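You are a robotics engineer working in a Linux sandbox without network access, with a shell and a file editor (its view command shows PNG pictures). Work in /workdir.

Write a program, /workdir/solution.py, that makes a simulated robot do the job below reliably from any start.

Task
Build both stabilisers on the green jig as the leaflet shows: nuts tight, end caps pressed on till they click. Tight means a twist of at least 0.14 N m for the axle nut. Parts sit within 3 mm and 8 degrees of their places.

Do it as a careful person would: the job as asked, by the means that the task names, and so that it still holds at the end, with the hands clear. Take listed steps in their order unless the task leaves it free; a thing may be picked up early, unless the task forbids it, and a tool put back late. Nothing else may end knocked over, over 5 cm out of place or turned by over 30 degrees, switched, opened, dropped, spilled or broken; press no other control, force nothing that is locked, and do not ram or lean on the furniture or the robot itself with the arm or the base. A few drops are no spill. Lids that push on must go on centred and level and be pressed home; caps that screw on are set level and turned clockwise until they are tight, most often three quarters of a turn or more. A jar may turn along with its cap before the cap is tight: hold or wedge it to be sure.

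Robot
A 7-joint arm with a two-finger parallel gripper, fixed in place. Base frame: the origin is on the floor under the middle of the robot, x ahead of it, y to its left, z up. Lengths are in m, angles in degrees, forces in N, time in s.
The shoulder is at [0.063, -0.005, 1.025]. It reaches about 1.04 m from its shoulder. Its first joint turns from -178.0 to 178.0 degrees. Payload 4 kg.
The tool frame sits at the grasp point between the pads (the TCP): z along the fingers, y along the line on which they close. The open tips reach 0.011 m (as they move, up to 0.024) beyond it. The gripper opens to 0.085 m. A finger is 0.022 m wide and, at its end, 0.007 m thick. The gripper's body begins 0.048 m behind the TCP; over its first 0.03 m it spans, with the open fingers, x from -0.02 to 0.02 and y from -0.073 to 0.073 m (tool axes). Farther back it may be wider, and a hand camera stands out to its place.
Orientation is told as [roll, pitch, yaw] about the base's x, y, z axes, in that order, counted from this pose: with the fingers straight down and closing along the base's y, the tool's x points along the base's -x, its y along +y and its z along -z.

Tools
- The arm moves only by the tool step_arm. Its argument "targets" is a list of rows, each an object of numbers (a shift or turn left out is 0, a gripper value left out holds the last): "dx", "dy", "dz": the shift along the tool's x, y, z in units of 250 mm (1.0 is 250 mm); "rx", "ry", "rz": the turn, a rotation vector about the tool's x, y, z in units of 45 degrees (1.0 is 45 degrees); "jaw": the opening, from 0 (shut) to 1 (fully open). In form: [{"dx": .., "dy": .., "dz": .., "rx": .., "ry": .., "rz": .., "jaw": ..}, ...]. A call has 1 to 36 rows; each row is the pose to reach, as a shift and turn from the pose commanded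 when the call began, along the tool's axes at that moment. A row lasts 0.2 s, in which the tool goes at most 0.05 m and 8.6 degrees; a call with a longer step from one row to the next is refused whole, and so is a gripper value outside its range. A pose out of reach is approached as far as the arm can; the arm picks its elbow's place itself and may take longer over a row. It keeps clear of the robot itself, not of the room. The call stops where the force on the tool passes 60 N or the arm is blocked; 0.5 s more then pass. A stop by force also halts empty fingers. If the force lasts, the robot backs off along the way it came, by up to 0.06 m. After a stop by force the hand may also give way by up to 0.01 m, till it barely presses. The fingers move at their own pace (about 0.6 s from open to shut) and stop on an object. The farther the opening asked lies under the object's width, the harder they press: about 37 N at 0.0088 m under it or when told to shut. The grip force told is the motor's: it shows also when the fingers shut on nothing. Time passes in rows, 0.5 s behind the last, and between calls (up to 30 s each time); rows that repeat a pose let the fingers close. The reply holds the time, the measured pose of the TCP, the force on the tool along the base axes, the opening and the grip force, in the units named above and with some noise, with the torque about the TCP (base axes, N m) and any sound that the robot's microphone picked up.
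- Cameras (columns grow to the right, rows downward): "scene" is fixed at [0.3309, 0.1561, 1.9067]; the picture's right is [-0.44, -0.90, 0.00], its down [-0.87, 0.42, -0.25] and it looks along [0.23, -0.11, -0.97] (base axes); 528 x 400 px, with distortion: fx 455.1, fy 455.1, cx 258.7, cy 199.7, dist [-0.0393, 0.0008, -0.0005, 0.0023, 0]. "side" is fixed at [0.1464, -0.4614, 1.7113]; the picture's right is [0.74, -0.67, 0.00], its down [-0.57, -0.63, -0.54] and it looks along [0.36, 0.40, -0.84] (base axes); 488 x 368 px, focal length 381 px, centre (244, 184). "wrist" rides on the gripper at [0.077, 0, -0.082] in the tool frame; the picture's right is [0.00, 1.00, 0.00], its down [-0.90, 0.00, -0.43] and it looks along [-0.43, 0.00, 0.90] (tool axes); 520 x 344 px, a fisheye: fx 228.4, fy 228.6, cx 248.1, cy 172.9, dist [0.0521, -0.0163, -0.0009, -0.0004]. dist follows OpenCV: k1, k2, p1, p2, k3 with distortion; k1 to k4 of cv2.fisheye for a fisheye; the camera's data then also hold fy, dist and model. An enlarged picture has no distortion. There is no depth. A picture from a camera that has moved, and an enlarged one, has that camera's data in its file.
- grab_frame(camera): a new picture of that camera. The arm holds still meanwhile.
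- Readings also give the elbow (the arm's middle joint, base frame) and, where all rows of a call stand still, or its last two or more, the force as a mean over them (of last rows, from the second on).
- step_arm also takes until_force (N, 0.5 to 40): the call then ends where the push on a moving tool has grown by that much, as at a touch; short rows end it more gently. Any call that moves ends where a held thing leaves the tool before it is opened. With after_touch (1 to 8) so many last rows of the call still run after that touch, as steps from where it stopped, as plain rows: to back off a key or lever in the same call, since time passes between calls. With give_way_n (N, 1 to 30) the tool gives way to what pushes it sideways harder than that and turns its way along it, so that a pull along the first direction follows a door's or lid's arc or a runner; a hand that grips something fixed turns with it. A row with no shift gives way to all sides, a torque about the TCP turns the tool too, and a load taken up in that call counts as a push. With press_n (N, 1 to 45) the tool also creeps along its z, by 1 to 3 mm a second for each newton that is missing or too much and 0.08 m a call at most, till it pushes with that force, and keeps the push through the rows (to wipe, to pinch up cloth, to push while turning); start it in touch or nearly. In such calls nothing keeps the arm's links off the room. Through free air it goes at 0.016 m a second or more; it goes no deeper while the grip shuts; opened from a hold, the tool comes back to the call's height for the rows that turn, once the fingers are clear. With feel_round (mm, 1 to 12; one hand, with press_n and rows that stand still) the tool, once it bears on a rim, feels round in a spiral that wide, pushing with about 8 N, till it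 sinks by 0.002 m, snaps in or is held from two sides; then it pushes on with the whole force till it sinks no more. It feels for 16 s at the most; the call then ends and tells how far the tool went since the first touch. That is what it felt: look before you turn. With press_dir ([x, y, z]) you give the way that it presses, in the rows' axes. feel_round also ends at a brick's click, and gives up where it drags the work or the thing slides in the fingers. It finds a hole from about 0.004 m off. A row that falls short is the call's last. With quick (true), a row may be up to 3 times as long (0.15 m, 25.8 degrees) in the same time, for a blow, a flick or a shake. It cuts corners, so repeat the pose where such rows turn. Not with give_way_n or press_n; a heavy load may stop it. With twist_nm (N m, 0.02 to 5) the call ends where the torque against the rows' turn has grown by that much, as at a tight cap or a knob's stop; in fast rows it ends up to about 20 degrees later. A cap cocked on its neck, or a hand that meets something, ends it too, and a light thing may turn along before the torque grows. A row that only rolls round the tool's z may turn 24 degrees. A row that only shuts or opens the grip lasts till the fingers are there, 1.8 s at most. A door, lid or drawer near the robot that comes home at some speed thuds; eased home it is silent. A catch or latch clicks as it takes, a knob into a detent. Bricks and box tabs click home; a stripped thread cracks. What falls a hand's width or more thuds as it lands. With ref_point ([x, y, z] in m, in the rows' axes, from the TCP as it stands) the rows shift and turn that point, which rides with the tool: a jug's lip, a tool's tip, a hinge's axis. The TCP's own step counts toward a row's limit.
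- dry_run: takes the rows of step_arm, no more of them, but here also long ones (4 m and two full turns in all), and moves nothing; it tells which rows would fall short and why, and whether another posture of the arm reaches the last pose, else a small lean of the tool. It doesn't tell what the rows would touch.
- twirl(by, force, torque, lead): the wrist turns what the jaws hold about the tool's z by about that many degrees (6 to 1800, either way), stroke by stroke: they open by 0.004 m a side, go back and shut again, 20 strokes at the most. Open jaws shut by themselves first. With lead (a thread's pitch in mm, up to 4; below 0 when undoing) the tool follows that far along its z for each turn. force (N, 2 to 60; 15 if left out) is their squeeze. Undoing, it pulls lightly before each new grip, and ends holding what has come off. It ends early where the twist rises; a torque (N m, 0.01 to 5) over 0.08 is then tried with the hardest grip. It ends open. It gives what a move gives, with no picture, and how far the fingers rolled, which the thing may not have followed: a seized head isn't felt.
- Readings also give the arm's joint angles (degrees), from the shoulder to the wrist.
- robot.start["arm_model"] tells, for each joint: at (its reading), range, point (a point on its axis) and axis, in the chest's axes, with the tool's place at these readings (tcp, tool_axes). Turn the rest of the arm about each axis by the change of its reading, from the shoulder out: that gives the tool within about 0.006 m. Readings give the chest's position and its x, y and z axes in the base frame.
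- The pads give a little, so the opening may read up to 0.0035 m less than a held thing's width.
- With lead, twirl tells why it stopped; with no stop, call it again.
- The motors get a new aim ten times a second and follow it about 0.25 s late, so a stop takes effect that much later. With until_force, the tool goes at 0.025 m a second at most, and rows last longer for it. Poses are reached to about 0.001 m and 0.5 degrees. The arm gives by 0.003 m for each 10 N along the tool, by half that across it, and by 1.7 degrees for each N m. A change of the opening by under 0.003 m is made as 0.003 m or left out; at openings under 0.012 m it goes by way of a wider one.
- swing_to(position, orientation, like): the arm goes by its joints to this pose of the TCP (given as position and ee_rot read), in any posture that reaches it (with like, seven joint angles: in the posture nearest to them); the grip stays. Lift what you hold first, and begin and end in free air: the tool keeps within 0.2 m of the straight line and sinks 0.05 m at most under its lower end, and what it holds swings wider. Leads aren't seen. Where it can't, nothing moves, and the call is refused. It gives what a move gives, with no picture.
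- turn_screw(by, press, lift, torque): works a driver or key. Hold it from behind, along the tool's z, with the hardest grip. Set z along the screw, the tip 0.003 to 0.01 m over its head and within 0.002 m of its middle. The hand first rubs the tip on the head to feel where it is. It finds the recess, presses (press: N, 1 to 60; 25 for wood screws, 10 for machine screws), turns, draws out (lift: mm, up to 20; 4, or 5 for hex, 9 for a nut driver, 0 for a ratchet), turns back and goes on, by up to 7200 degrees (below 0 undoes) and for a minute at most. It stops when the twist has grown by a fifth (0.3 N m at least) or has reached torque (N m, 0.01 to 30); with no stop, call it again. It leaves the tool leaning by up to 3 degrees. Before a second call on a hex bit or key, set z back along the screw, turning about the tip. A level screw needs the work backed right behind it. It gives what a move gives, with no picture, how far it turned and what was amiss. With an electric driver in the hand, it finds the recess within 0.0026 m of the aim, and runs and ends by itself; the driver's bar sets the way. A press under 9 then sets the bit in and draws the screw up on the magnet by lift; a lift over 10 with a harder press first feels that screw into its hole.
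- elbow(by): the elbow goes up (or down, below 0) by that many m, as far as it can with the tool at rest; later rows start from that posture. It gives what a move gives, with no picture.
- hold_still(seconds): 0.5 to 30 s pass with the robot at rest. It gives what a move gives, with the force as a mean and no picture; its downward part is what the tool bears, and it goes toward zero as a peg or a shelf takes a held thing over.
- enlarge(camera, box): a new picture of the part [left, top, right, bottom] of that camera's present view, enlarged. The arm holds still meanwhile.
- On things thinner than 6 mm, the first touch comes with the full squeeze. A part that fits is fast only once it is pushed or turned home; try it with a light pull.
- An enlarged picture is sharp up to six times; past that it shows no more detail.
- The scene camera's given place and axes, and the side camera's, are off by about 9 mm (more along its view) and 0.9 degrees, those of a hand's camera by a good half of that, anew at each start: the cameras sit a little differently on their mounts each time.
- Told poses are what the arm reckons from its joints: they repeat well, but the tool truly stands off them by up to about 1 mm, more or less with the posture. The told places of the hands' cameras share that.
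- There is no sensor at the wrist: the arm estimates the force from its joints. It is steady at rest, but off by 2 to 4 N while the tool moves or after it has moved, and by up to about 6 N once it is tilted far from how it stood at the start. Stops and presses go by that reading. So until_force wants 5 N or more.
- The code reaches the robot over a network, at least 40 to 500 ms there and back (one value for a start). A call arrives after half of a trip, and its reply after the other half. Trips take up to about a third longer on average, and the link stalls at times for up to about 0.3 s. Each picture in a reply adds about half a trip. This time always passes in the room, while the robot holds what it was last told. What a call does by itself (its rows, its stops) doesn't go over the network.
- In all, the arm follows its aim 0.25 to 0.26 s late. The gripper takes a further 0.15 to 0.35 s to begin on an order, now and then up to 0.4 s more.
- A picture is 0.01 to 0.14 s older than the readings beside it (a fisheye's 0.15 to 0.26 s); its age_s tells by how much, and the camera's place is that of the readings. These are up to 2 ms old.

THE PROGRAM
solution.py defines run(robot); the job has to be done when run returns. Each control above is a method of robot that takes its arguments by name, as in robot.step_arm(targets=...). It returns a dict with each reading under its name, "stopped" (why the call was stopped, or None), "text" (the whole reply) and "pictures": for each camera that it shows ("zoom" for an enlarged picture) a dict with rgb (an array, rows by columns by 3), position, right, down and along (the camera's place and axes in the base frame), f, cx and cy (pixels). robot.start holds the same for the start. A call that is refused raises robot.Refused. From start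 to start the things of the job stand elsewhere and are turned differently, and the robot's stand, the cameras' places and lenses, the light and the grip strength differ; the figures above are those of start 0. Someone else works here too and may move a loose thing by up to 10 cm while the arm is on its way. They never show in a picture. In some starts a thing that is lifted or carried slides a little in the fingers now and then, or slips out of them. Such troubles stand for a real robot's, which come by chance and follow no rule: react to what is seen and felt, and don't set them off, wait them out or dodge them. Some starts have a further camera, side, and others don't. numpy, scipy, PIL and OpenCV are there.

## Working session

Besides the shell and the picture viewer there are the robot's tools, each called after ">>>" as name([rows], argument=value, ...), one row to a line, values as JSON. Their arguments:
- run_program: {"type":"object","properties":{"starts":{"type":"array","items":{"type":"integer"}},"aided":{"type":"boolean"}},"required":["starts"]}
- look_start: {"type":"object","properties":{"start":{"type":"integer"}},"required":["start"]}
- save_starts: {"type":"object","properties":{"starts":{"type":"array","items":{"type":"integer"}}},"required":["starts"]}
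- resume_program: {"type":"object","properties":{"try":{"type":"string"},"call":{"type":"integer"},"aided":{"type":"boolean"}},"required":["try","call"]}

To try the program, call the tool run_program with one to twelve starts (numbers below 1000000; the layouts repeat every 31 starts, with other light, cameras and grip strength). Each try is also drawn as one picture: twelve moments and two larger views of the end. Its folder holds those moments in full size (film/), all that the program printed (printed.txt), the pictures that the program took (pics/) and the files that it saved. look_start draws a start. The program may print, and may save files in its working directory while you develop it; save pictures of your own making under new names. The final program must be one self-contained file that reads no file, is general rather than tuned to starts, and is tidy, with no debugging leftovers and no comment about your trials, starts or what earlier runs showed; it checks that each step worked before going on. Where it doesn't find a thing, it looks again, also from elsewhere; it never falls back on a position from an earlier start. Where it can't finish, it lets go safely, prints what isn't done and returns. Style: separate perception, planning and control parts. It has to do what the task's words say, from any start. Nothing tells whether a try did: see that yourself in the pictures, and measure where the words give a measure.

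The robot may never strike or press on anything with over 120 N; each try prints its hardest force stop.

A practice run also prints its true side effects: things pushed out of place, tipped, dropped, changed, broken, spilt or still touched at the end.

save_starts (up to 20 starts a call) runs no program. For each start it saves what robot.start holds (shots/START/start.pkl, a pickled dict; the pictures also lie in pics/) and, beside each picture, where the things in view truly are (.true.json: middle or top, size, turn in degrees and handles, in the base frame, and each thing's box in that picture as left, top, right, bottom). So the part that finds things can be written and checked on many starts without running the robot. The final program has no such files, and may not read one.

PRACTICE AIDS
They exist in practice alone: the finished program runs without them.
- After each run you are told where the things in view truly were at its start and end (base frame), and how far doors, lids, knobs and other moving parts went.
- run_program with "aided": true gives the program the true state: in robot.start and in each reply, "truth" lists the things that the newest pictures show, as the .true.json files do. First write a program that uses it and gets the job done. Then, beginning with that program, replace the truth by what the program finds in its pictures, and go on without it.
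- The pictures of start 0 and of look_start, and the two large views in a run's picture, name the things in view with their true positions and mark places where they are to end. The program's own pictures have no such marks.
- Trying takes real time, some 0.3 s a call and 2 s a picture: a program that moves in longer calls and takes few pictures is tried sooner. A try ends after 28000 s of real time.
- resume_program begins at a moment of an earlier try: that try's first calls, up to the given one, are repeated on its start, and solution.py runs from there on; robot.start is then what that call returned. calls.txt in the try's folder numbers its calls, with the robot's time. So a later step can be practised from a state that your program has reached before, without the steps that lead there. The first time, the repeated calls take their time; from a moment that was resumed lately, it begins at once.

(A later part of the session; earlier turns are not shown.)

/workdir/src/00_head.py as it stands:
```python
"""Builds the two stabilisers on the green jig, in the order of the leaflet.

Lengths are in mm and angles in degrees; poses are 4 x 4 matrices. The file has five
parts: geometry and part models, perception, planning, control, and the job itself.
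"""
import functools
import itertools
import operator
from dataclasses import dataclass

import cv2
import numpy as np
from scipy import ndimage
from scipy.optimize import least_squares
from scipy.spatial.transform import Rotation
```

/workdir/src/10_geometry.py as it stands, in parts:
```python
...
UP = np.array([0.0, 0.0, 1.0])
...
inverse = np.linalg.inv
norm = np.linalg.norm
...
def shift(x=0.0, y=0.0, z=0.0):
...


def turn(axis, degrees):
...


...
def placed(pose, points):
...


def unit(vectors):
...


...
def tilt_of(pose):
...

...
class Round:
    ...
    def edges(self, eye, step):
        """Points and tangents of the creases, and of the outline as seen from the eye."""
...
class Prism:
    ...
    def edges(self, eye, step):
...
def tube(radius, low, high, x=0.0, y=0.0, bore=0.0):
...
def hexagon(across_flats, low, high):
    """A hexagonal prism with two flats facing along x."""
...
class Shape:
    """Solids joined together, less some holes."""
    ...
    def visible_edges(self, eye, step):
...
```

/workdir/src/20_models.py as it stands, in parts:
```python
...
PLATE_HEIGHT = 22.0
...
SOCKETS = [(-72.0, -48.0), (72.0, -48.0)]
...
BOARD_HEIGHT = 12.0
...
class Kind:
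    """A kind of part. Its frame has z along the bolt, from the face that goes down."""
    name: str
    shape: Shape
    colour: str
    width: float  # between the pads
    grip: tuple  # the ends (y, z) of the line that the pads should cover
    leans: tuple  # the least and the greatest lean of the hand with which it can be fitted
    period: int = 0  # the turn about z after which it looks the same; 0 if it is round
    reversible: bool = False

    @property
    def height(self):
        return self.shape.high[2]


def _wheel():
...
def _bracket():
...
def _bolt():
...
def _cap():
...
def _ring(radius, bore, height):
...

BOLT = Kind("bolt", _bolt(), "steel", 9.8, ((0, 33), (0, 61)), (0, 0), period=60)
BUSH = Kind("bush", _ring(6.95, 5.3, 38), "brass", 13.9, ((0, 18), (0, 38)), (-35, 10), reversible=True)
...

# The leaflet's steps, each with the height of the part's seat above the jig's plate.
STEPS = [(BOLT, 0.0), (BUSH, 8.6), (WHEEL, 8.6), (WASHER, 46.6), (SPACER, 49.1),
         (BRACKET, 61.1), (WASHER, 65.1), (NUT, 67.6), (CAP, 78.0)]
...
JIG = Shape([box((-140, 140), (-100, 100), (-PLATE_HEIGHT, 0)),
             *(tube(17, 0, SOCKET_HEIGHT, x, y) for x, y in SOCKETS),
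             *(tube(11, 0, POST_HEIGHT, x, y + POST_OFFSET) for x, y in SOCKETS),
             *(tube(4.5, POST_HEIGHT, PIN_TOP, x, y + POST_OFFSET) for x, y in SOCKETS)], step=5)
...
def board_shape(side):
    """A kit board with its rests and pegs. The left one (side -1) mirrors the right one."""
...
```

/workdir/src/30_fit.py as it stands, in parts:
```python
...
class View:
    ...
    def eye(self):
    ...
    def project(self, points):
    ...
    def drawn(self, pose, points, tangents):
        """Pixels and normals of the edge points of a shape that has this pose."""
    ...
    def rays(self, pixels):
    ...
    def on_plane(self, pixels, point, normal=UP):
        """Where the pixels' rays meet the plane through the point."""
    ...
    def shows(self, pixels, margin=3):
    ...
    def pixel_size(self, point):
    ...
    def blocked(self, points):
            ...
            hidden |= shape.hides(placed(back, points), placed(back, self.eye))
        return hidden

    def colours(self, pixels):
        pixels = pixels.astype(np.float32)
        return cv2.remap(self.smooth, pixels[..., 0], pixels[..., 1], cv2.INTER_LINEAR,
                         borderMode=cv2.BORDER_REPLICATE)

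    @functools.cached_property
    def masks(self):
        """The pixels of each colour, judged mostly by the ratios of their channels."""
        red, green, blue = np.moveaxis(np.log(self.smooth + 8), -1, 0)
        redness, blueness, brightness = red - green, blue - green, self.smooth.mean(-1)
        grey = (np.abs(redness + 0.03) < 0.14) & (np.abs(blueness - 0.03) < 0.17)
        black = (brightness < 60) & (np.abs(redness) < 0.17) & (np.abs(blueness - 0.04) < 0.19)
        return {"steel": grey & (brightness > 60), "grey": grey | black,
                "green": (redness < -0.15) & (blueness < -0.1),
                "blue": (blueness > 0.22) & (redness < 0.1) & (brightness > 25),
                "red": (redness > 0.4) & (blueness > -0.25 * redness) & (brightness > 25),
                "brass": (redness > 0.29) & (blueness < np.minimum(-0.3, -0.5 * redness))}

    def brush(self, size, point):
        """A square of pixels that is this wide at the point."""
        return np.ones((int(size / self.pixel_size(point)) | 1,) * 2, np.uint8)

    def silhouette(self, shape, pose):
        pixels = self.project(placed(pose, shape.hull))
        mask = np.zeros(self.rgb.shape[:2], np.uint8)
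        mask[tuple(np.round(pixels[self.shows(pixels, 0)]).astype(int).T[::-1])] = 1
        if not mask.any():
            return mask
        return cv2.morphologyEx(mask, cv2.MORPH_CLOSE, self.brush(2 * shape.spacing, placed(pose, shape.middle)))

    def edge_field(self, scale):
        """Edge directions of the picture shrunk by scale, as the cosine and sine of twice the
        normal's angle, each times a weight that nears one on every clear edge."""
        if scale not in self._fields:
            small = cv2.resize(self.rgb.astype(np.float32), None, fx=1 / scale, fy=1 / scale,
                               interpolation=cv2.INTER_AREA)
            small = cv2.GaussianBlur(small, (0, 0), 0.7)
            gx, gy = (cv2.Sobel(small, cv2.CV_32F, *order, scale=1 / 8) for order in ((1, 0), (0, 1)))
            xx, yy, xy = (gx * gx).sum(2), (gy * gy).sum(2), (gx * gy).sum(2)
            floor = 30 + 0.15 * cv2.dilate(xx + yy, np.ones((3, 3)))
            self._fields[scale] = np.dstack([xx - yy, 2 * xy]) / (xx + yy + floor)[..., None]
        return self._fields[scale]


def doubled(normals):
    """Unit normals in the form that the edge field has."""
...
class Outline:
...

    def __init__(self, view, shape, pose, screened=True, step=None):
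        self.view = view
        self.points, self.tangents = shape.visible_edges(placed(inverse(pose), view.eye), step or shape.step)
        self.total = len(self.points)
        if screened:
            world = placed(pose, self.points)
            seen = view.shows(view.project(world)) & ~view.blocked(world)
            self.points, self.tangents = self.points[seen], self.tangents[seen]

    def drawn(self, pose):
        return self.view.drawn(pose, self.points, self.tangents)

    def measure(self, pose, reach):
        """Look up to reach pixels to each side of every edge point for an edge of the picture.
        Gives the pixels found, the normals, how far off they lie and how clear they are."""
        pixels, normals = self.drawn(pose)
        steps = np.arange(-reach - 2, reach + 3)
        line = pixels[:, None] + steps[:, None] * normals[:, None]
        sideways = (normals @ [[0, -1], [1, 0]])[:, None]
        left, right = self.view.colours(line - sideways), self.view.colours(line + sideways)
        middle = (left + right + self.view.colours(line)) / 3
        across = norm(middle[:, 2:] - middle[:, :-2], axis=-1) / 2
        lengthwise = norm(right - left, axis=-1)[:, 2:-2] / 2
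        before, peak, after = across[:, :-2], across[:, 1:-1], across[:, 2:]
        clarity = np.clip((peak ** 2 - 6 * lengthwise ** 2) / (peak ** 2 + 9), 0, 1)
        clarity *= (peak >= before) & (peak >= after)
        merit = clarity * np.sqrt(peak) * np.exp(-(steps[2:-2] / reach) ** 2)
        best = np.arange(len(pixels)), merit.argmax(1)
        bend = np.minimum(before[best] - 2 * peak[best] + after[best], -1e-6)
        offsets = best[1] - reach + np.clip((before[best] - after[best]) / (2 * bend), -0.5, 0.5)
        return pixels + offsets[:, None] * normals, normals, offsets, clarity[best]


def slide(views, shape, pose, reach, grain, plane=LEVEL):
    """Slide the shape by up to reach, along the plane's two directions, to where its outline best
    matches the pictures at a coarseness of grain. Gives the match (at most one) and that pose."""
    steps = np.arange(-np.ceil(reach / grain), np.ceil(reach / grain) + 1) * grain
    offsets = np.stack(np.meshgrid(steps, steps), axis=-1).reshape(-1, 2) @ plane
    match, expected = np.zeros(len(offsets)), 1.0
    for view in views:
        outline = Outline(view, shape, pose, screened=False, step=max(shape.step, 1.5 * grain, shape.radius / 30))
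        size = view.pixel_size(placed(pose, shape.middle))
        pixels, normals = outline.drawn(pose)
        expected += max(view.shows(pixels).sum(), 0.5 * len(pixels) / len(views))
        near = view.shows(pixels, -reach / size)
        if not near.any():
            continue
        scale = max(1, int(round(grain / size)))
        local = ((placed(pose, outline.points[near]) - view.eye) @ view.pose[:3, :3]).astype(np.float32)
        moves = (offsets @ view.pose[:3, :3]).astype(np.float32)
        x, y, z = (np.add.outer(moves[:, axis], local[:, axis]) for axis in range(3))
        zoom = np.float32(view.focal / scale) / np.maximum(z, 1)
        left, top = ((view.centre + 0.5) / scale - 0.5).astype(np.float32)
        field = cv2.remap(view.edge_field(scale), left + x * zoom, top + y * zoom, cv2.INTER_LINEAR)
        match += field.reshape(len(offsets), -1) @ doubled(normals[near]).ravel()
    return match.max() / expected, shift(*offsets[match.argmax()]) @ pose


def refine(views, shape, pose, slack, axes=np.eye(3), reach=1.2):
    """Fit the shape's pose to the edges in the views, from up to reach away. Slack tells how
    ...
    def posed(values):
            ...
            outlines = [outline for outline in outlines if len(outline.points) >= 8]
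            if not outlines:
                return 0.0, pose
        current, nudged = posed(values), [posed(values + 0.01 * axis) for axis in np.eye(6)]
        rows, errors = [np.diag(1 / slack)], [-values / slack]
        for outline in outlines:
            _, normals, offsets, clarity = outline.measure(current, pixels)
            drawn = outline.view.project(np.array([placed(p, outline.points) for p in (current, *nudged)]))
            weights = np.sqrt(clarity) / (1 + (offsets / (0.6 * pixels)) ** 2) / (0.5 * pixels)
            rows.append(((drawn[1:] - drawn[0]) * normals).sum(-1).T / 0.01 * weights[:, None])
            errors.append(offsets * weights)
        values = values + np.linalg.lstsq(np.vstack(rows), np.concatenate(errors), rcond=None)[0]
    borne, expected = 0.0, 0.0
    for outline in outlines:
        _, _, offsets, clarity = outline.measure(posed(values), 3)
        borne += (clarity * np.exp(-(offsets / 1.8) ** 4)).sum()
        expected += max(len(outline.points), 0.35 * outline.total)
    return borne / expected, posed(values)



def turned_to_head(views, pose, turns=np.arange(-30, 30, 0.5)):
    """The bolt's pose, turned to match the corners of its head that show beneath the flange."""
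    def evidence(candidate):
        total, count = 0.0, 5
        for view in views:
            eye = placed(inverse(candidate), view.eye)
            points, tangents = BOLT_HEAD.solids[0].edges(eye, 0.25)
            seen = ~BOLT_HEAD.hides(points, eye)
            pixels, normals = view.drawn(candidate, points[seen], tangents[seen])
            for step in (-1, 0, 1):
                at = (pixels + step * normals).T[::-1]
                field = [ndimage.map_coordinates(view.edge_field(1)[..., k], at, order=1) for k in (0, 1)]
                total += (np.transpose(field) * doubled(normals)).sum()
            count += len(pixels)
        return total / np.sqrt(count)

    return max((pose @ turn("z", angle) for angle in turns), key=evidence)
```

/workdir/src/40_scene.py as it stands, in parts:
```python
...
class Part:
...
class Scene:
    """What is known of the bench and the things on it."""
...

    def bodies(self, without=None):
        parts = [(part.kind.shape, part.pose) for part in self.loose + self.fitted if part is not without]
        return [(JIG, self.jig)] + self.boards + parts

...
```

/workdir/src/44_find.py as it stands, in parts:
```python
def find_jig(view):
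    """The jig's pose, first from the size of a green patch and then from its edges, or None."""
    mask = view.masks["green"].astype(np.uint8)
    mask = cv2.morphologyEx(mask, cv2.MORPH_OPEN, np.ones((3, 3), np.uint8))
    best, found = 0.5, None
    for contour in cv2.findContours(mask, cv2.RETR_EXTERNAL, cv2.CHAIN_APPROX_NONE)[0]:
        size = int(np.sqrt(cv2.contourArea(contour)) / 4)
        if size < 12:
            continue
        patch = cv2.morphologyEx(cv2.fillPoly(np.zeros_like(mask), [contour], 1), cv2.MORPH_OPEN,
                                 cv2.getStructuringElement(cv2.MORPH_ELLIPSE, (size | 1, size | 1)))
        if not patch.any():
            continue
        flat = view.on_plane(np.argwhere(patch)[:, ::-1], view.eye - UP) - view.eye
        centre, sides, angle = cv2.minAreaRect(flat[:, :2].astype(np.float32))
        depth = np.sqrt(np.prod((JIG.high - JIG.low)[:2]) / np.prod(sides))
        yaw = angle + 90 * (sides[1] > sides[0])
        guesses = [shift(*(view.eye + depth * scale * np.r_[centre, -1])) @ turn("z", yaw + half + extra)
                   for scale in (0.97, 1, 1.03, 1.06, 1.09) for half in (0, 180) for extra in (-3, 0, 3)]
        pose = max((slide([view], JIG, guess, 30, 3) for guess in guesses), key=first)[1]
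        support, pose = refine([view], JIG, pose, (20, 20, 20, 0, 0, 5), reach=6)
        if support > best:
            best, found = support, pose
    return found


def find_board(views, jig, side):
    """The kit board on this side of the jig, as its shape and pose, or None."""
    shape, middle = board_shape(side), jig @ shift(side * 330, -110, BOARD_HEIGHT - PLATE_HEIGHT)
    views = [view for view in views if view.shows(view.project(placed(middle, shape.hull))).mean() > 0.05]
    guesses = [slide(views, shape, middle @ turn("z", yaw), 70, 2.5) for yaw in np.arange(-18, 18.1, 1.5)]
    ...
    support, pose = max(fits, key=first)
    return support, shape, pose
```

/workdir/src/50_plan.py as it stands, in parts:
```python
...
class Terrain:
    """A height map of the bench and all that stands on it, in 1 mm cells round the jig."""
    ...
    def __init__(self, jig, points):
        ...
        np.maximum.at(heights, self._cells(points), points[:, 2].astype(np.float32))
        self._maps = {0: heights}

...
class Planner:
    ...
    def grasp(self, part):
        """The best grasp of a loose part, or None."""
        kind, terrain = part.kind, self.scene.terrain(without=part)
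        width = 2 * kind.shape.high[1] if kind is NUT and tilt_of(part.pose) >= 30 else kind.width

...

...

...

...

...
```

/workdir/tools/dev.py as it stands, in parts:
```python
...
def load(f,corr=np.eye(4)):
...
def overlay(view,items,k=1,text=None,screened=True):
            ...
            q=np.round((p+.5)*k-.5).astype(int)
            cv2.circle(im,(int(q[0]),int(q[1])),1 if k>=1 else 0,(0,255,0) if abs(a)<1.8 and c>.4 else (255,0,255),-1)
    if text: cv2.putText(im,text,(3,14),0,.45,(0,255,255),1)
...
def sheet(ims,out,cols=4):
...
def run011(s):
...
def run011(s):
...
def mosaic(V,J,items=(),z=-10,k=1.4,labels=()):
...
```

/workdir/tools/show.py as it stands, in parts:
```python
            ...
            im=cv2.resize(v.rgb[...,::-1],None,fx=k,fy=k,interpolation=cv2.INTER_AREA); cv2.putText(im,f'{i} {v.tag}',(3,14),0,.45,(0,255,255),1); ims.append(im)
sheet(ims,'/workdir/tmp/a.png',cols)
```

```bash
cd /workdir && python - <<'E'
p='/workdir/src/30_fit.py'; s=open(p).read()
s=s.replace('''        grey = (np.abs(redness + 0.03) < 0.14) & (np.abs(blueness - 0.03) < 0.17)
        black = (brightness < 60) & (np.abs(redness) < 0.17) & (np.abs(blueness - 0.04) < 0.19)
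        return {"steel": grey & (brightness > 60), "grey": grey | black,
''','''        return {"steel": (np.abs(redness + 0.03) < 0.14) & (np.abs(blueness - 0.03) < 0.17) & (brightness >= 60),
                "black": (np.abs(redness) < 0.17) & (np.abs(blueness - 0.04) < 0.19) & (brightness < 60),
''')
open(p,'w').write(s)
p='/workdir/src/20_models.py'; s=open(p).read()
s=s.replace("    colour: str\n","    colours: tuple  # it is sought by the first\n")
a=s.index('BOLT = Kind('); b=s.index("# The leaflet's steps")
s=s[:a]+'''BOLT = Kind("bolt", _bolt(), ("steel",), 9.8, ((0, 33), (0, 61)), (0, 0), period=60)
BUSH = Kind("bush", _ring(6.95, 5.3, 38), ("brass",), 13.9, ((0, 18), (0, 38)), (-35, 10), reversible=True)
WHEEL = Kind("wheel", _wheel(), ("steel", "black"), 32.0, ((0, 24), (0, 37)), (-40, 10))
WASHER = Kind("washer", _ring(12, 5.4, 2.5), ("steel",), 24.0, ((0, -3), (0, 5.5)), (-30, 10), reversible=True)
SPACER = Kind("spacer", _ring(9.5, 5.4, 12), ("blue",), 19.0, ((0, 2), (0, 12)), (-35, 10), reversible=True)
BRACKET = Kind("bracket", _bracket(), ("black", "steel"), 30.0, ((58, 28.5), (72, 42)), (-30, -10), period=360)
NUT = Kind("nut", Shape([hexagon(17.05, 0, 10)], [tube(5.25, 0, 10)], step=0.7), ("steel",), 17.0,
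           ((0, 2), (0, 10)), (0, 0), period=60, reversible=True)
CAP = Kind("cap", _cap(), ("red",), 18.0, ((0, 3), (0, 12)), (0, 0))

'''+s[b:]
open(p,'w').write(s)
p='/workdir/src/44_find.py'; s=open(p).read()
s=s.replace("    return support, shape, pose\n","    return (shape, pose) if support > 0.2 else None\n")
s+='''

@functools.cache
def resting_poses(kind, upright):
    """The ways that a part may rest on the level z = 0, either upright or not. Each comes
    several times, with one point after another of the part's spine over the origin."""
    def spread(tilts, yaws, spins=(0,)):
        return [turn("z", yaw) @ turn("y", tilt) @ turn("z", spin)
                for tilt, yaw, spin in itertools.product(tilts, yaws, spins)]

    spine = [kind.shape.middle]
    if kind is BRACKET:
        spine = [(0, y, np.interp(y, (32, 93), (2, 62))) for y in range(-6, 140, 8)]
        rests = [(0, 0)] if upright else [(0, -10), (0, -19), (0, -28), (0, 10), (90, 0), (-90, 0), (180, -28)]
        turns = [turn("z", yaw) @ turn("y", roll) @ turn("x", pitch) for yaw in range(0, 360, 3) for roll, pitch in rests]
    elif kind is BOLT:
        spine = [(0, 0, z) for z in range(8, 88, 7)]
        turns = spread([0], [0]) if upright else spread([7, 14, 22, 30, 40, 50, 60, 72, 85, 95], range(0, 360, 4))
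    elif kind is WHEEL:
        spine = [(0, 0, 30)]
        turns = spread([0], [0]) + spread([10], range(0, 360, 60)) if upright else spread([22, 164], range(0, 360, 30))
    elif upright:
        turns = spread([0], [0], range(0, kind.period or 1, 12))
    else:
        turns = spread([90], range(0, 180 if kind.reversible else 360, 15))
        turns += spread([35], range(0, 360, 45), range(0, kind.period or 1, 30)) + spread([180], [0]) * (kind is CAP)
    lowest = [(kind.shape.hull @ pose[2, :3]).min() for pose in turns]
    marks = np.array([placed(pose, spine) for pose in turns])
    poses = np.repeat(np.array(turns)[:, None], len(spine), axis=1)
    poses[..., :2, 3], poses[..., 2, 3] = -marks[..., :2], -np.array(lowest)[:, None]
    return poses.reshape(-1, 4, 4), (marks[..., 2] + poses[..., 2, 3]).ravel()


class Search:
    """Looks for parts in one view: patches of their colour suggest them, and their edges decide."""

    def __init__(self, view, ground, bench):
        self.view, self.ground, self.bench = view, ground, bench
        self.middle = view.on_plane(np.array(view.rgb.shape[1::-1]) / 2, bench * UP)
        self.explained = np.zeros(view.rgb.shape[:2], np.uint8)
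        self._patches = {}

    def explain(self, part):
        """No other part is sought where this one shows."""
        view, shape = self.view, part.kind.shape
        for solid in shape.solids:
            pixels = view.project(placed(part.pose, solid.edges(1e4 * UP, 3)[0]))
            cv2.fillConvexPoly(self.explained, cv2.convexHull(np.round(pixels).astype(np.int32)), 1)

    def patches(self, colour):
        """The mask of the patches too wide for a part, and the thickest pixels of the others."""
        if colour not in self._patches:
            mask, cell = self.view.masks[colour], 1.5
            scale = self.view.pixel_size(self.middle) / cell
            small = cv2.resize(mask.astype(np.uint8), None, fx=scale, fy=scale, interpolation=cv2.INTER_AREA)
            wide = cv2.morphologyEx(cv2.morphologyEx(small, cv2.MORPH_CLOSE, disc(3)), cv2.MORPH_OPEN, disc(44 / cell))
            filled = cv2.morphologyEx(small & ~wide, cv2.MORPH_CLOSE, disc(13 / cell))
            heat = cv2.GaussianBlur(filled.astype(np.float32), (0, 0), 5 / cell, borderType=cv2.BORDER_CONSTANT)
            peaks = (heat >= cv2.dilate(heat, disc(15 / cell))) & (heat > 0.35)
            seeds = (cv2.connectedComponentsWithStats(peaks.astype(np.uint8))[3][1:] + 0.5) / scale - 0.5
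            self._patches[colour] = cv2.resize(wide, mask.shape[::-1]) > 0, seeds[self.view.shows(seeds)]
        return self._patches[colour]

    def is_open(self, seed):
        return not self.explained[int(seed[1]), int(seed[0])]

    def likeness(self, kind, pose):
        """How well the part's silhouette and the patch of its colours cover each other."""
        view = self.view
        inside = view.silhouette(kind.shape, pose)
        around = cv2.dilate(inside, view.brush(7, pose[:3, 3])) > inside
        coloured = np.any([view.masks[colour] for colour in kind.colours], axis=0)
        spill = (around & coloured & ~self.patches(kind.colours[0])[0] & (self.explained == 0)).sum()
        return (inside & coloured).sum() / (inside.sum() + 0.5 * spill + 1)

    def guesses(self, kind, seed, upright):
        """The resting poses at the seed that cover the most of the part's colours."""
        view, shape = self.view, kind.shape
        poses, heights = resting_poses(kind, upright)
        poses, best = poses.copy(), np.full(len(poses), np.inf)
        origins = poses[:, :3, 3].copy()
        for level in self.bench + np.array([0, BOARD_HEIGHT, PLATE_HEIGHT - 0.5]):
            places = origins + view.on_plane(seed, np.outer(level + heights, UP)) - np.outer(heights, UP)
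            misfit = np.abs(self.ground.heights(places, 2 * (kind is WASHER)) - level)
            better = misfit < best + 1
            poses[better, :3, 3], best[better] = places[better], misfit[better]
        chosen = np.linspace(0, len(shape.points) - 1, 150).astype(int)
        turns = poses[:, :3, :3].transpose(0, 2, 1)
        pixels = view.project(shape.points[chosen] @ turns + poses[:, None, :3, 3]).astype(np.float32)
        facing = np.maximum(-(turns @ unit(view.rays(seed))) @ shape.normals[chosen].T, 0)
        coloured = np.any([view.masks[colour] for colour in kind.colours], axis=0)
        worth = np.where(self.patches(kind.colours[0])[0], 0, 2 * coloured - 1).astype(np.float32)
        cover = (facing * cv2.remap(worth, pixels[..., 0], pixels[..., 1], cv2.INTER_NEAREST)).sum(1)
        return poses[np.argsort(-cover)[:12 if upright else 60]]

    def candidates(self, kind, upright):
        """A (part, seed) pair for each open patch that may be such a part."""
        view, shape = self.view, kind.shape
        grain = 1.5 if shape.radius > 30 else 0.7
        for seed in filter(self.is_open, self.patches(kind.colours[0])[1]):
            match, pose = max((slide([view], shape, guess, 7, grain) for guess in self.guesses(kind, seed, upright)),
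                              key=first)
            if match > 0.2:
                tilt = 0 if upright and kind is not WHEEL else 8
                support, pose = refine([view], shape, pose, (3, 3, shape.radius / 30, tilt, tilt, 8), reach=2 * grain)
                shown = view.shows(view.project(placed(pose, shape.points))).mean()
                part = Part(kind, pose, support * np.sqrt(self.likeness(kind, pose) * shown))
                part.dbg = (match, support, self.likeness(kind, pose), shown)
                yield part, seed


def find_parts(views, scene, wanted, known=()):
    """The parts that the views show besides the known ones; wanted tells how many of each kind at most."""
    ground = scene.ground()
    searches = [Search(view, ground, scene.bench) for view in views]
    for search, part in itertools.product(searches, known):
        search.explain(part)
    wanted, found, pool = dict(wanted), [], []
    large, small = [WHEEL, BRACKET], [BOLT, BUSH, WASHER, SPACER, NUT, CAP]
    for kinds, upright, least in [(large, True, 0.45), (small, True, 0.6), (large + small, False, 0.3)]:
        pool += [(part, search, seed) for kind in kinds if wanted.get(kind) for search in searches
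                 for part, seed in search.candidates(kind, upright)]
        for part, search, seed in sorted(pool, key=lambda entry: -entry[0].score):
            if part.score > least and wanted[part.kind] and search.is_open(seed):
                found.append(part)
                wanted[part.kind] -= 1
                for other in searches:
                    other.explain(part)
    find_parts.pool = pool
    return found
'''
s=s.replace("cv2.getStructuringElement(cv2.MORPH_ELLIPSE, (size | 1, size | 1))","disc(size)").replace("cv2.MORPH_OPEN,\n                                 disc(size))","cv2.MORPH_OPEN, disc(size))")
s='''

def disc(size):
    return cv2.getStructuringElement(cv2.MORPH_ELLIPSE, (int(size) | 1,) * 2)
'''+s
open(p,'w').write(s)
p='/workdir/src/40_scene.py'; s=open(p).read()
a=s.index("    def bodies")
s=s[:a]+'''    def ground(self):
        """The height map without any parts."""
        return self.terrain(*self.loose, *self.fitted)

    def terrain(self, *without):
        parts = [(part.kind.shape, part.pose) for part in self.loose + self.fitted if part not in without]
        bodies = [(JIG, self.jig)] + self.boards + parts
        return Terrain(self.jig, np.vstack([placed(pose, shape.hull) for shape, pose in bodies]))
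'''
open(p,'w').write(s)
p='/workdir/src/50_plan.py'; s=open(p).read()
s=s.replace("terrain(without=part)","terrain(part)").replace("self._maps = {0: heights}","self._maps = {0: cv2.morphologyEx(heights, cv2.MORPH_CLOSE, np.ones((3, 3), np.uint8))}")
open(p,'w').write(s)
E
cat >> tools/dev.py <<'E'
import time,collections
ALL=collections.Counter([k for k,_ in STEPS]*2)
def scene011(s):
    V,T,J=run011(s); sc=Scene(); sc.jig=J; sc.boards=list(zip([board_shape(-1),board_shape(1)],pickle.load(open('/workdir/tmp/boards.pkl','rb'))[s])); sc.sockets=[J@shift(x,y) for x,y in SOCKETS]
    return V,T,sc
E
cat > tools/det.py <<'E'
exec(open('/workdir/tools/dev.py').read())
for s in map(int,sys.argv[1:]):
    V,T,sc=scene011(s); t=time.time(); F=find_parts(V,sc,ALL); out=[]
    for k in ALL:
        rest=[p.score for p,se,sd in find_parts.pool if p.kind is k and se.is_open(sd)]
        o=[]
        for p in F:
            if p.kind is k:
                d=[1000*np.array(x['centre'])-p.middle for x in T if k.name in x['name']]; d=min(d,key=norm) if d else np.zeros(3)
                o.append(f"{p.score:.2f}"+(f"/t{tilt_of(p.pose):.0f}" if tilt_of(p.pose)>3 else '')+(f"/e{np.round(d).astype(int)}" if 3<norm(d)<60 else ''))
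        out.append(f"{k.name} {' '.join(o)} ({max(rest+[0]):.2f})")
    print(s,f'{time.time()-t:.0f}s',len(F),' | '.join(out),flush=True)
    cv2.imwrite(f'/workdir/tmp/mos{s}.png',mosaic(V,sc.jig,[(p.kind.shape,p.pose) for p in F],labels=[(f'{p.kind.name} {p.score:.2f}',p.middle) for p in F]))
    pickle.dump([(p.kind.name,p.pose) for p in F],open(f'/workdir/tmp/found{s}.pkl','wb'))
E
export OMP_NUM_THREADS=1 OPENBLAS_NUM_THREADS=1; (python tools/det.py 31 33 37 41 45 > tmp/o1 2>&1 &  python tools/det.py 32 36 38 44 46 > tmp/o2 2>&1; wait); cat tmp/o1 tmp/o2
```

```text
31 26s 17 bolt 0.71 0.63 (0.23) | bush 0.43 0.41 (0.26) | wheel 0.81 (0.23) | washer 0.96 0.95 0.95 0.95 (0.34) | spacer 0.77 0.75 (0.00) | bracket 0.59/e[ 0 -1  5] 0.48/e[-1  1  3] (0.11) | nut 0.63 0.59 (0.42) | cap 0.70 0.70 (0.00)
33 16s 18 bolt 0.73 0.71 (0.24) | bush 0.55 0.50 (0.34) | wheel 0.82/t8 0.81/t7 (0.02) | washer 0.97 0.96 0.96 0.96 (0.28) | spacer 0.80 0.74 (0.00) | bracket 0.52/e[ 1 -2  6] 0.48 (0.14) | nut 0.55 0.55 (0.41) | cap 0.72 0.64 (0.00)
37 17s 18 bolt 0.71 0.67 (0.25) | bush 0.46 0.45 (0.25) | wheel 0.79/t9 0.73/t9 (0.09) | washer 0.96 0.96 0.96 0.95 (0.30) | spacer 0.80 0.76 (0.00) | bracket 0.52/e[0 1 4] 0.51 (0.21) | nut 0.60 0.59 (0.48) | cap 0.73 0.71 (0.00)
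41 17s 18 bolt 0.67 0.62 (0.24) | bush 0.54 0.44 (0.25) | wheel 0.84 0.76 (0.02) | washer 0.96 0.96 0.96 0.95 (0.30) | spacer 0.69 0.46/t91 (0.00) | bracket 0.52/e[-3  2  8] 0.48/e[0 0 8] (0.14) | nut 0.60 0.52 (0.44) | cap 0.69 0.56/t177 (0.00)
45 17s 18 bolt 0.70 0.64 (0.24) | bush 0.57 0.52 (0.27) | wheel 0.86 0.85/t10 (0.06) | washer 0.97 0.96 0.96 0.95 (0.30) | spacer 0.81 0.61/t91 (0.00) | bracket 0.57/e[0 2 3] 0.48 (0.18) | nut 0.61 0.57/t29/e[ 0  1 -5] (0.51) | cap 0.75 0.66/t91 (0.00)
32 26s 18 bolt 0.67 0.54 (0.28) | bush 0.58 0.49 (0.23) | wheel 0.78/t10 0.76/t8 (0.01) | washer 0.96 0.95 0.95 0.95 (0.31) | spacer 0.78 0.72 (0.00) | bracket 0.60/e[-1  1  4] 0.46/e[-2  2  8] (0.18) | nut 0.59 0.51 (0.49) | cap 0.64 0.61 (0.00)
36 27s 18 bolt 0.70 0.57 (0.28) | bush 0.48 0.47 (0.29) | wheel 0.84 0.81 (0.06) | washer 0.96 0.95 0.95 0.95 (0.32) | spacer 0.79 0.75 (0.00) | bracket 0.52/e[-3  0  7] 0.46/e[0 0 4] (0.35) | nut 0.54/t20/e[ 0 -1 -4] 0.54 (0.50) | cap 0.70 0.63 (0.00)
38 29s 18 bolt 0.73 0.60/t8/e[2 5 0] (0.31) | bush 0.58 0.57 (0.37) | wheel 0.82/t9 0.77 (0.06) | washer 0.97 0.96 0.96 0.96 (0.29) | spacer 0.79 0.74 (0.00) | bracket 0.56/e[2 1 5] 0.55/e[0 0 3] (0.12) | nut 0.50 0.49/t85 (0.46) | cap 0.72 0.70 (0.00)
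44 24s 17 bolt 0.73 (0.26) | bush 0.49 0.45 (0.31) | wheel 0.80/t10 0.72/t10 (0.01) | washer 0.96 0.96 0.95 0.95 (0.29) | spacer 0.78 0.76 (0.00) | bracket 0.56/e[-1  2  4] 0.49 (0.21) | nut 0.67 0.47/t88 (0.47) | cap 0.72 0.61 (0.00)
46 26s 17 bolt 0.79 (0.28) | bush 0.55 0.49 (0.31) | wheel 0.83 0.71/t7 (0.02) | washer 0.96 0.96 0.96 0.95 (0.29) | spacer 0.81 0.61/t91 (0.00) | bracket 0.60/e[ 2 -1  6] 0.53/e[-1  0  4] (0.14) | nut 0.62 0.45/t88 (0.44) | cap 0.70 0.65 (0.00)
```

```bash
cd /workdir && cat > tmp/t.py <<'E'
exec(open('/workdir/tools/dev.py').read())
ims=[]
for s in (44,46,31):
    V,T,sc=scene011(s); F=find_parts(V,sc,ALL)
    for k,n in ((NUT,6),(BOLT,5),(BUSH,3),(BRACKET,2)):
        for p,se,sd in sorted([e for e in find_parts.pool if e[0].kind is k and (e[0] in F or e[1].is_open(e[2]))],key=lambda e:-e[0].score)[:n]:
            r=int(max(k.shape.radius*2.2,40)); z=120/r; im=overlay(se.view,[(k.shape,p.pose)],z); c=se.view.project(p.middle)*z
            im=cv2.getRectSubPix(im,(240,240),(float(c[0]),float(c[1]))); cv2.putText(im,f'{k.name} {p.score:.2f} {np.array(p.dbg)}',(2,12),0,.4,(0,255,255),1); ims.append(im)
sheet(ims,'tmp/a.png',8)
E
sed -i 's/1 if k>=1 else 0/1 if k>=3.5 else 0/' tools/dev.py; python tmp/t.py
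```

```text
(no output)
```

View /workdir/tmp/a.png

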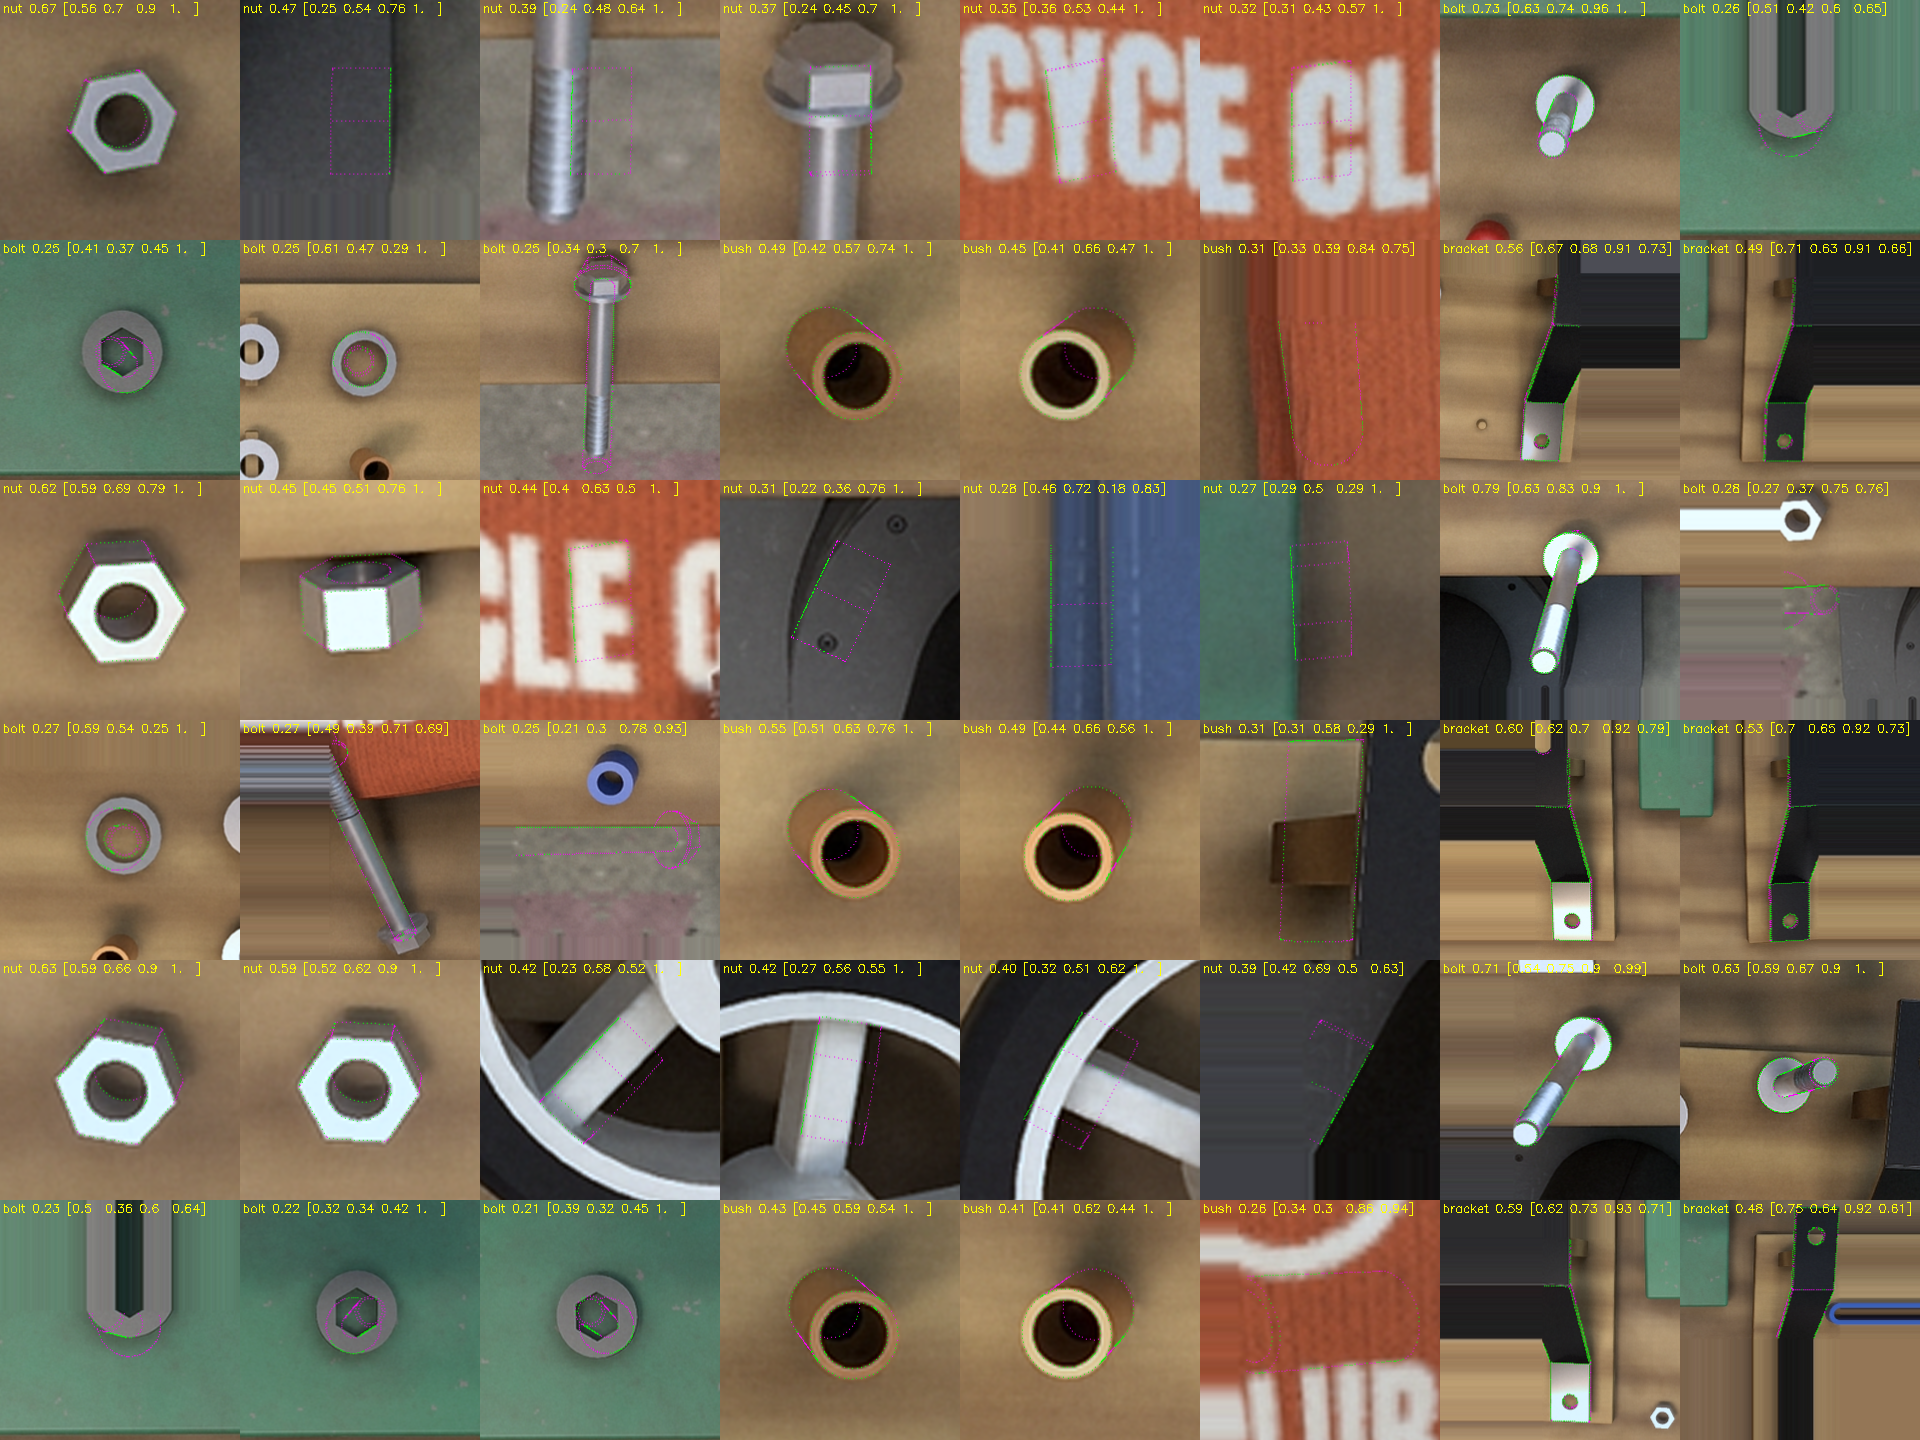

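```bash
cd /workdir && python - <<'E'
p='/workdir/src/30_fit.py'; s=open(p).read()
a=s.index("    def __init__(self, view, shape, pose, screened"); b=s.index("    def drawn(self, pose):")
s=s[:a]+'''    def __init__(self, view, shape, pose, screened=True, step=None):
        step = step or shape.step
        points, tangents = shape.visible_edges(placed(inverse(pose), view.eye), step)
        world = placed(pose, points)
        pixels = view.project(world)
        spread = pixels * view.pixel_size(placed(pose, shape.middle)) / step
        weights = 1 / np.maximum(1 - cdist(spread, spread) / 1.3, 0).sum(1)  # edges that coincide count once
        seen = view.shows(pixels) & ~view.blocked(world) if screened else slice(None)
        self.view, self.total = view, weights.sum()
        self.points, self.tangents, self.weights = points[seen], tangents[seen], weights[seen]

'''+s[b:]
s=s.replace('''        return pixels + offsets[:, None] * normals, normals, offsets, clarity[best]
''','''        return pixels + offsets[:, None] * normals, normals, offsets, clarity[best]


def support(outlines, pose):
    """The share of the outlines that the pictures bear out, with all directions counting alike."""
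    borne, expected = np.zeros((2, 2)), 1e-3 * np.eye(2)
    for outline in outlines:
        _, normals, offsets, clarity = outline.measure(pose, 3)
        borne += normals.T * outline.weights * clarity * np.exp(-(offsets / 1.8) ** 4) @ normals
        expected += normals.T * outline.weights @ normals * max(1, 0.35 * outline.total / outline.weights.sum())
    return np.sqrt(max(np.linalg.det(borne), 0) / np.linalg.det(expected))
''')
a=s.index("    borne, expected = 0.0, 0.0"); b=s.index("def turned_to_head")
s=s[:a]+"    return support(outlines, posed(values)), posed(values)\n\n\n"+s[b:]
s=s.replace("expected += max(view.shows(pixels).sum(), 0.5 * len(pixels) / len(views))","expected += max(outline.weights[view.shows(pixels)].sum(), 0.5 * outline.total / len(views))")
s=s.replace("@ doubled(normals[near]).ravel()","@ (doubled(normals) * outline.weights[:, None])[near].astype(np.float32).ravel()")
s=s.replace("weights = np.sqrt(clarity) / (1","weights = np.sqrt(clarity * outline.weights) / (1")
open(p,'w').write(s)
p='/workdir/src/00_head.py'; s=open(p).read()
s=s.replace("from scipy.spatial.transform","from scipy.spatial.distance import cdist\nfrom scipy.spatial.transform")
open(p,'w').write(s)
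p='/workdir/src/44_find.py'; s=open(p).read()
s=s.replace('''            places = origins + view.on_plane(seed, np.outer(level + heights, UP)) - np.outer(heights, UP)''','''            places = view.on_plane(seed, np.outer(level + heights, UP)) - np.outer(heights, UP)''')
s=s.replace("best[better] = places[better], misfit[better]","best[better] = (origins + places)[better], misfit[better]")
a=s.index("    def candidates"); b=s.index("def find_parts")
s=s[:a]+'''    def fitted(self, kind, guess, upright):
        view, shape = self.view, kind.shape
        free = kind is WHEEL or not upright
        share, pose = refine([view], shape, guess, (3, 3, free * shape.radius / 20, 8 * free, 8 * free, 8),
                             reach=1 + shape.radius / 25)
        shown = view.shows(view.project(placed(pose, shape.points))).mean()
        part = Part(kind, pose, share * np.sqrt(self.likeness(kind, pose) * shown))
        part.dbg = (share, self.likeness(kind, pose), shown)
        return part

    def candidates(self, kind, upright):
        """(part, seed) pairs for the open patches that may be such a part."""
        grain = 0.6 + kind.shape.radius / 90
        for seed in filter(self.is_open, self.patches(kind.colours[0])[1]):
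            matches = [slide([self.view], kind.shape, guess, 7, grain) for guess in self.guesses(kind, seed, upright)]
            for match, pose in sorted(matches, key=first)[-1 if upright else -3:]:
                if match > 0.2:
                    yield self.fitted(kind, pose, upright), seed


'''+s[b:]
s=s.replace("(small, True, 0.6)","(small, True, 0.45)")
open(p,'w').write(s)
E
cat > tools/det.sh <<'E'
export OMP_NUM_THREADS=1 OPENBLAS_NUM_THREADS=1; cd /workdir; (python tools/det.py 31 33 37 41 45 > tmp/o1 2>&1 &  python tools/det.py 32 36 38 44 46 > tmp/o2 2>&1; wait); cat tmp/o1 tmp/o2
E
sh tools/det.sh; python -c "
import cv2,numpy as np
cv2.imwrite('tmp/a.png',np.vstack([cv2.imread(f'tmp/mos{s}.png') for s in (31,44,46)]))"
```

```text
31 45s 17 bolt 0.71 0.66 (0.19) | bush 0.53 0.48 (0.00) | wheel 0.81 (0.24) | washer 0.96 0.96 0.95 0.95 (0.29) | spacer 0.80 0.77 (0.00) | bracket 0.46/e[-3 -4 12] 0.57/t6/e[-4  4  9] (0.24) | nut 0.71 0.68 (0.14) | cap 0.74 0.71 (0.00)
33 16s 18 bolt 0.73 0.72 (0.19) | bush 0.65 0.64 (0.08) | wheel 0.80/t8 0.78/t7 (0.02) | washer 0.97 0.96 0.96 0.95 (0.27) | spacer 0.83 0.72 (0.00) | bracket 0.48/e[-3  3 12] 0.47/e[-3  3 12] (0.12) | nut 0.63 0.62 (0.20) | cap 0.76 0.68 (0.00)
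37 25s 18 bolt 0.72 0.70 (0.17) | bush 0.56 0.51 (0.11) | wheel 0.77/t9 0.70/t9 (0.07) | washer 0.96 0.96 0.96 0.95 (0.28) | spacer 0.84 0.78 (0.00) | bracket 0.47/e[ 2  3 12] 0.61/t10/e[-5 -4  7] (0.30) | nut 0.68 0.67 (0.15) | cap 0.77 0.69 (0.00)
41 20s 18 bolt 0.68 0.64 (0.17) | bush 0.67 0.53 (0.12) | wheel 0.83 0.74 (0.00) | washer 0.96 0.96 0.96 0.95 (0.28) | spacer 0.73 0.55/t91 (0.00) | bracket 0.52/e[-4  3 13] 0.50/e[-5  3 13] (0.07) | nut 0.67 0.61 (0.35) | cap 0.75 0.58 (0.00)
45 20s 18 bolt 0.71 0.65 (0.19) | bush 0.68 0.60 (0.10) | wheel 0.85/t10 0.85 (0.06) | washer 0.96 0.96 0.96 0.95 (0.27) | spacer 0.84 0.69/t91 (0.00) | bracket 0.48/e[ 1  5 12] 0.47/e[-3  3 12] (0.18) | nut 0.68 0.59 (0.14) | cap 0.78 0.68/t92 (0.00)
32 15s 18 bolt 0.68 0.57 (0.19) | bush 0.70 0.61 (0.00) | wheel 0.75/t10 0.73/t8 (0.00) | washer 0.96 0.95 0.95 0.95 (0.28) | spacer 0.82 0.75 (0.00) | bracket 0.65/e[-1  1  3] 0.46/e[ 3 -3 12] (0.12) | nut 0.66 0.59 (0.31) | cap 0.72 0.66 (0.00)
36 16s 18 bolt 0.71 0.57 (0.17) | bush 0.59 0.57 (0.12) | wheel 0.84 0.80 (0.06) | washer 0.96 0.95 0.95 0.95 (0.29) | spacer 0.83 0.80 (0.00) | bracket 0.51/e[-5  1 11] 0.49/e[-4  2 11] (0.09) | nut 0.62 0.59 (0.31) | cap 0.72 0.72 (0.00)
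38 28s 18 bolt 0.73 0.65 (0.17) | bush 0.71 0.67 (0.13) | wheel 0.80/t9 0.77 (0.00) | washer 0.97 0.96 0.96 0.96 (0.25) | spacer 0.83 0.78 (0.00) | bracket 0.48/e[ 1 -1  3] 0.56/t4/e[ 2 -4 11] (0.20) | nut 0.57 0.58/t86 (0.28) | cap 0.74 0.73 (0.00)
44 43s 17 bolt 0.71 0.45/t94 (0.23) | bush 0.61 0.52 (0.13) | wheel 0.76/t10 0.69/t10 (0.00) | washer 0.96 0.96 0.95 0.95 (0.25) | spacer 0.82 0.80 (0.00) | bracket 0.60/e[-1  1  3] 0.58/t13/e[-2 -7  6] (0.51) | nut 0.77 (0.26) | cap 0.75 0.63 (0.00)
46 50s 18 bolt 0.77 0.35/t62/e[-1 -2  3] (0.35) | bush 0.67 0.56 (0.00) | wheel 0.82 0.74/t7 (0.00) | washer 0.96 0.96 0.96 0.95 (0.28) | spacer 0.84 0.66/t91 (0.00) | bracket 0.52/e[-4  1 13] 0.64/e[ 3 -2 11] (0.32) | nut 0.69 0.52/t89 (0.24) | cap 0.77 0.71 (0.00)
```

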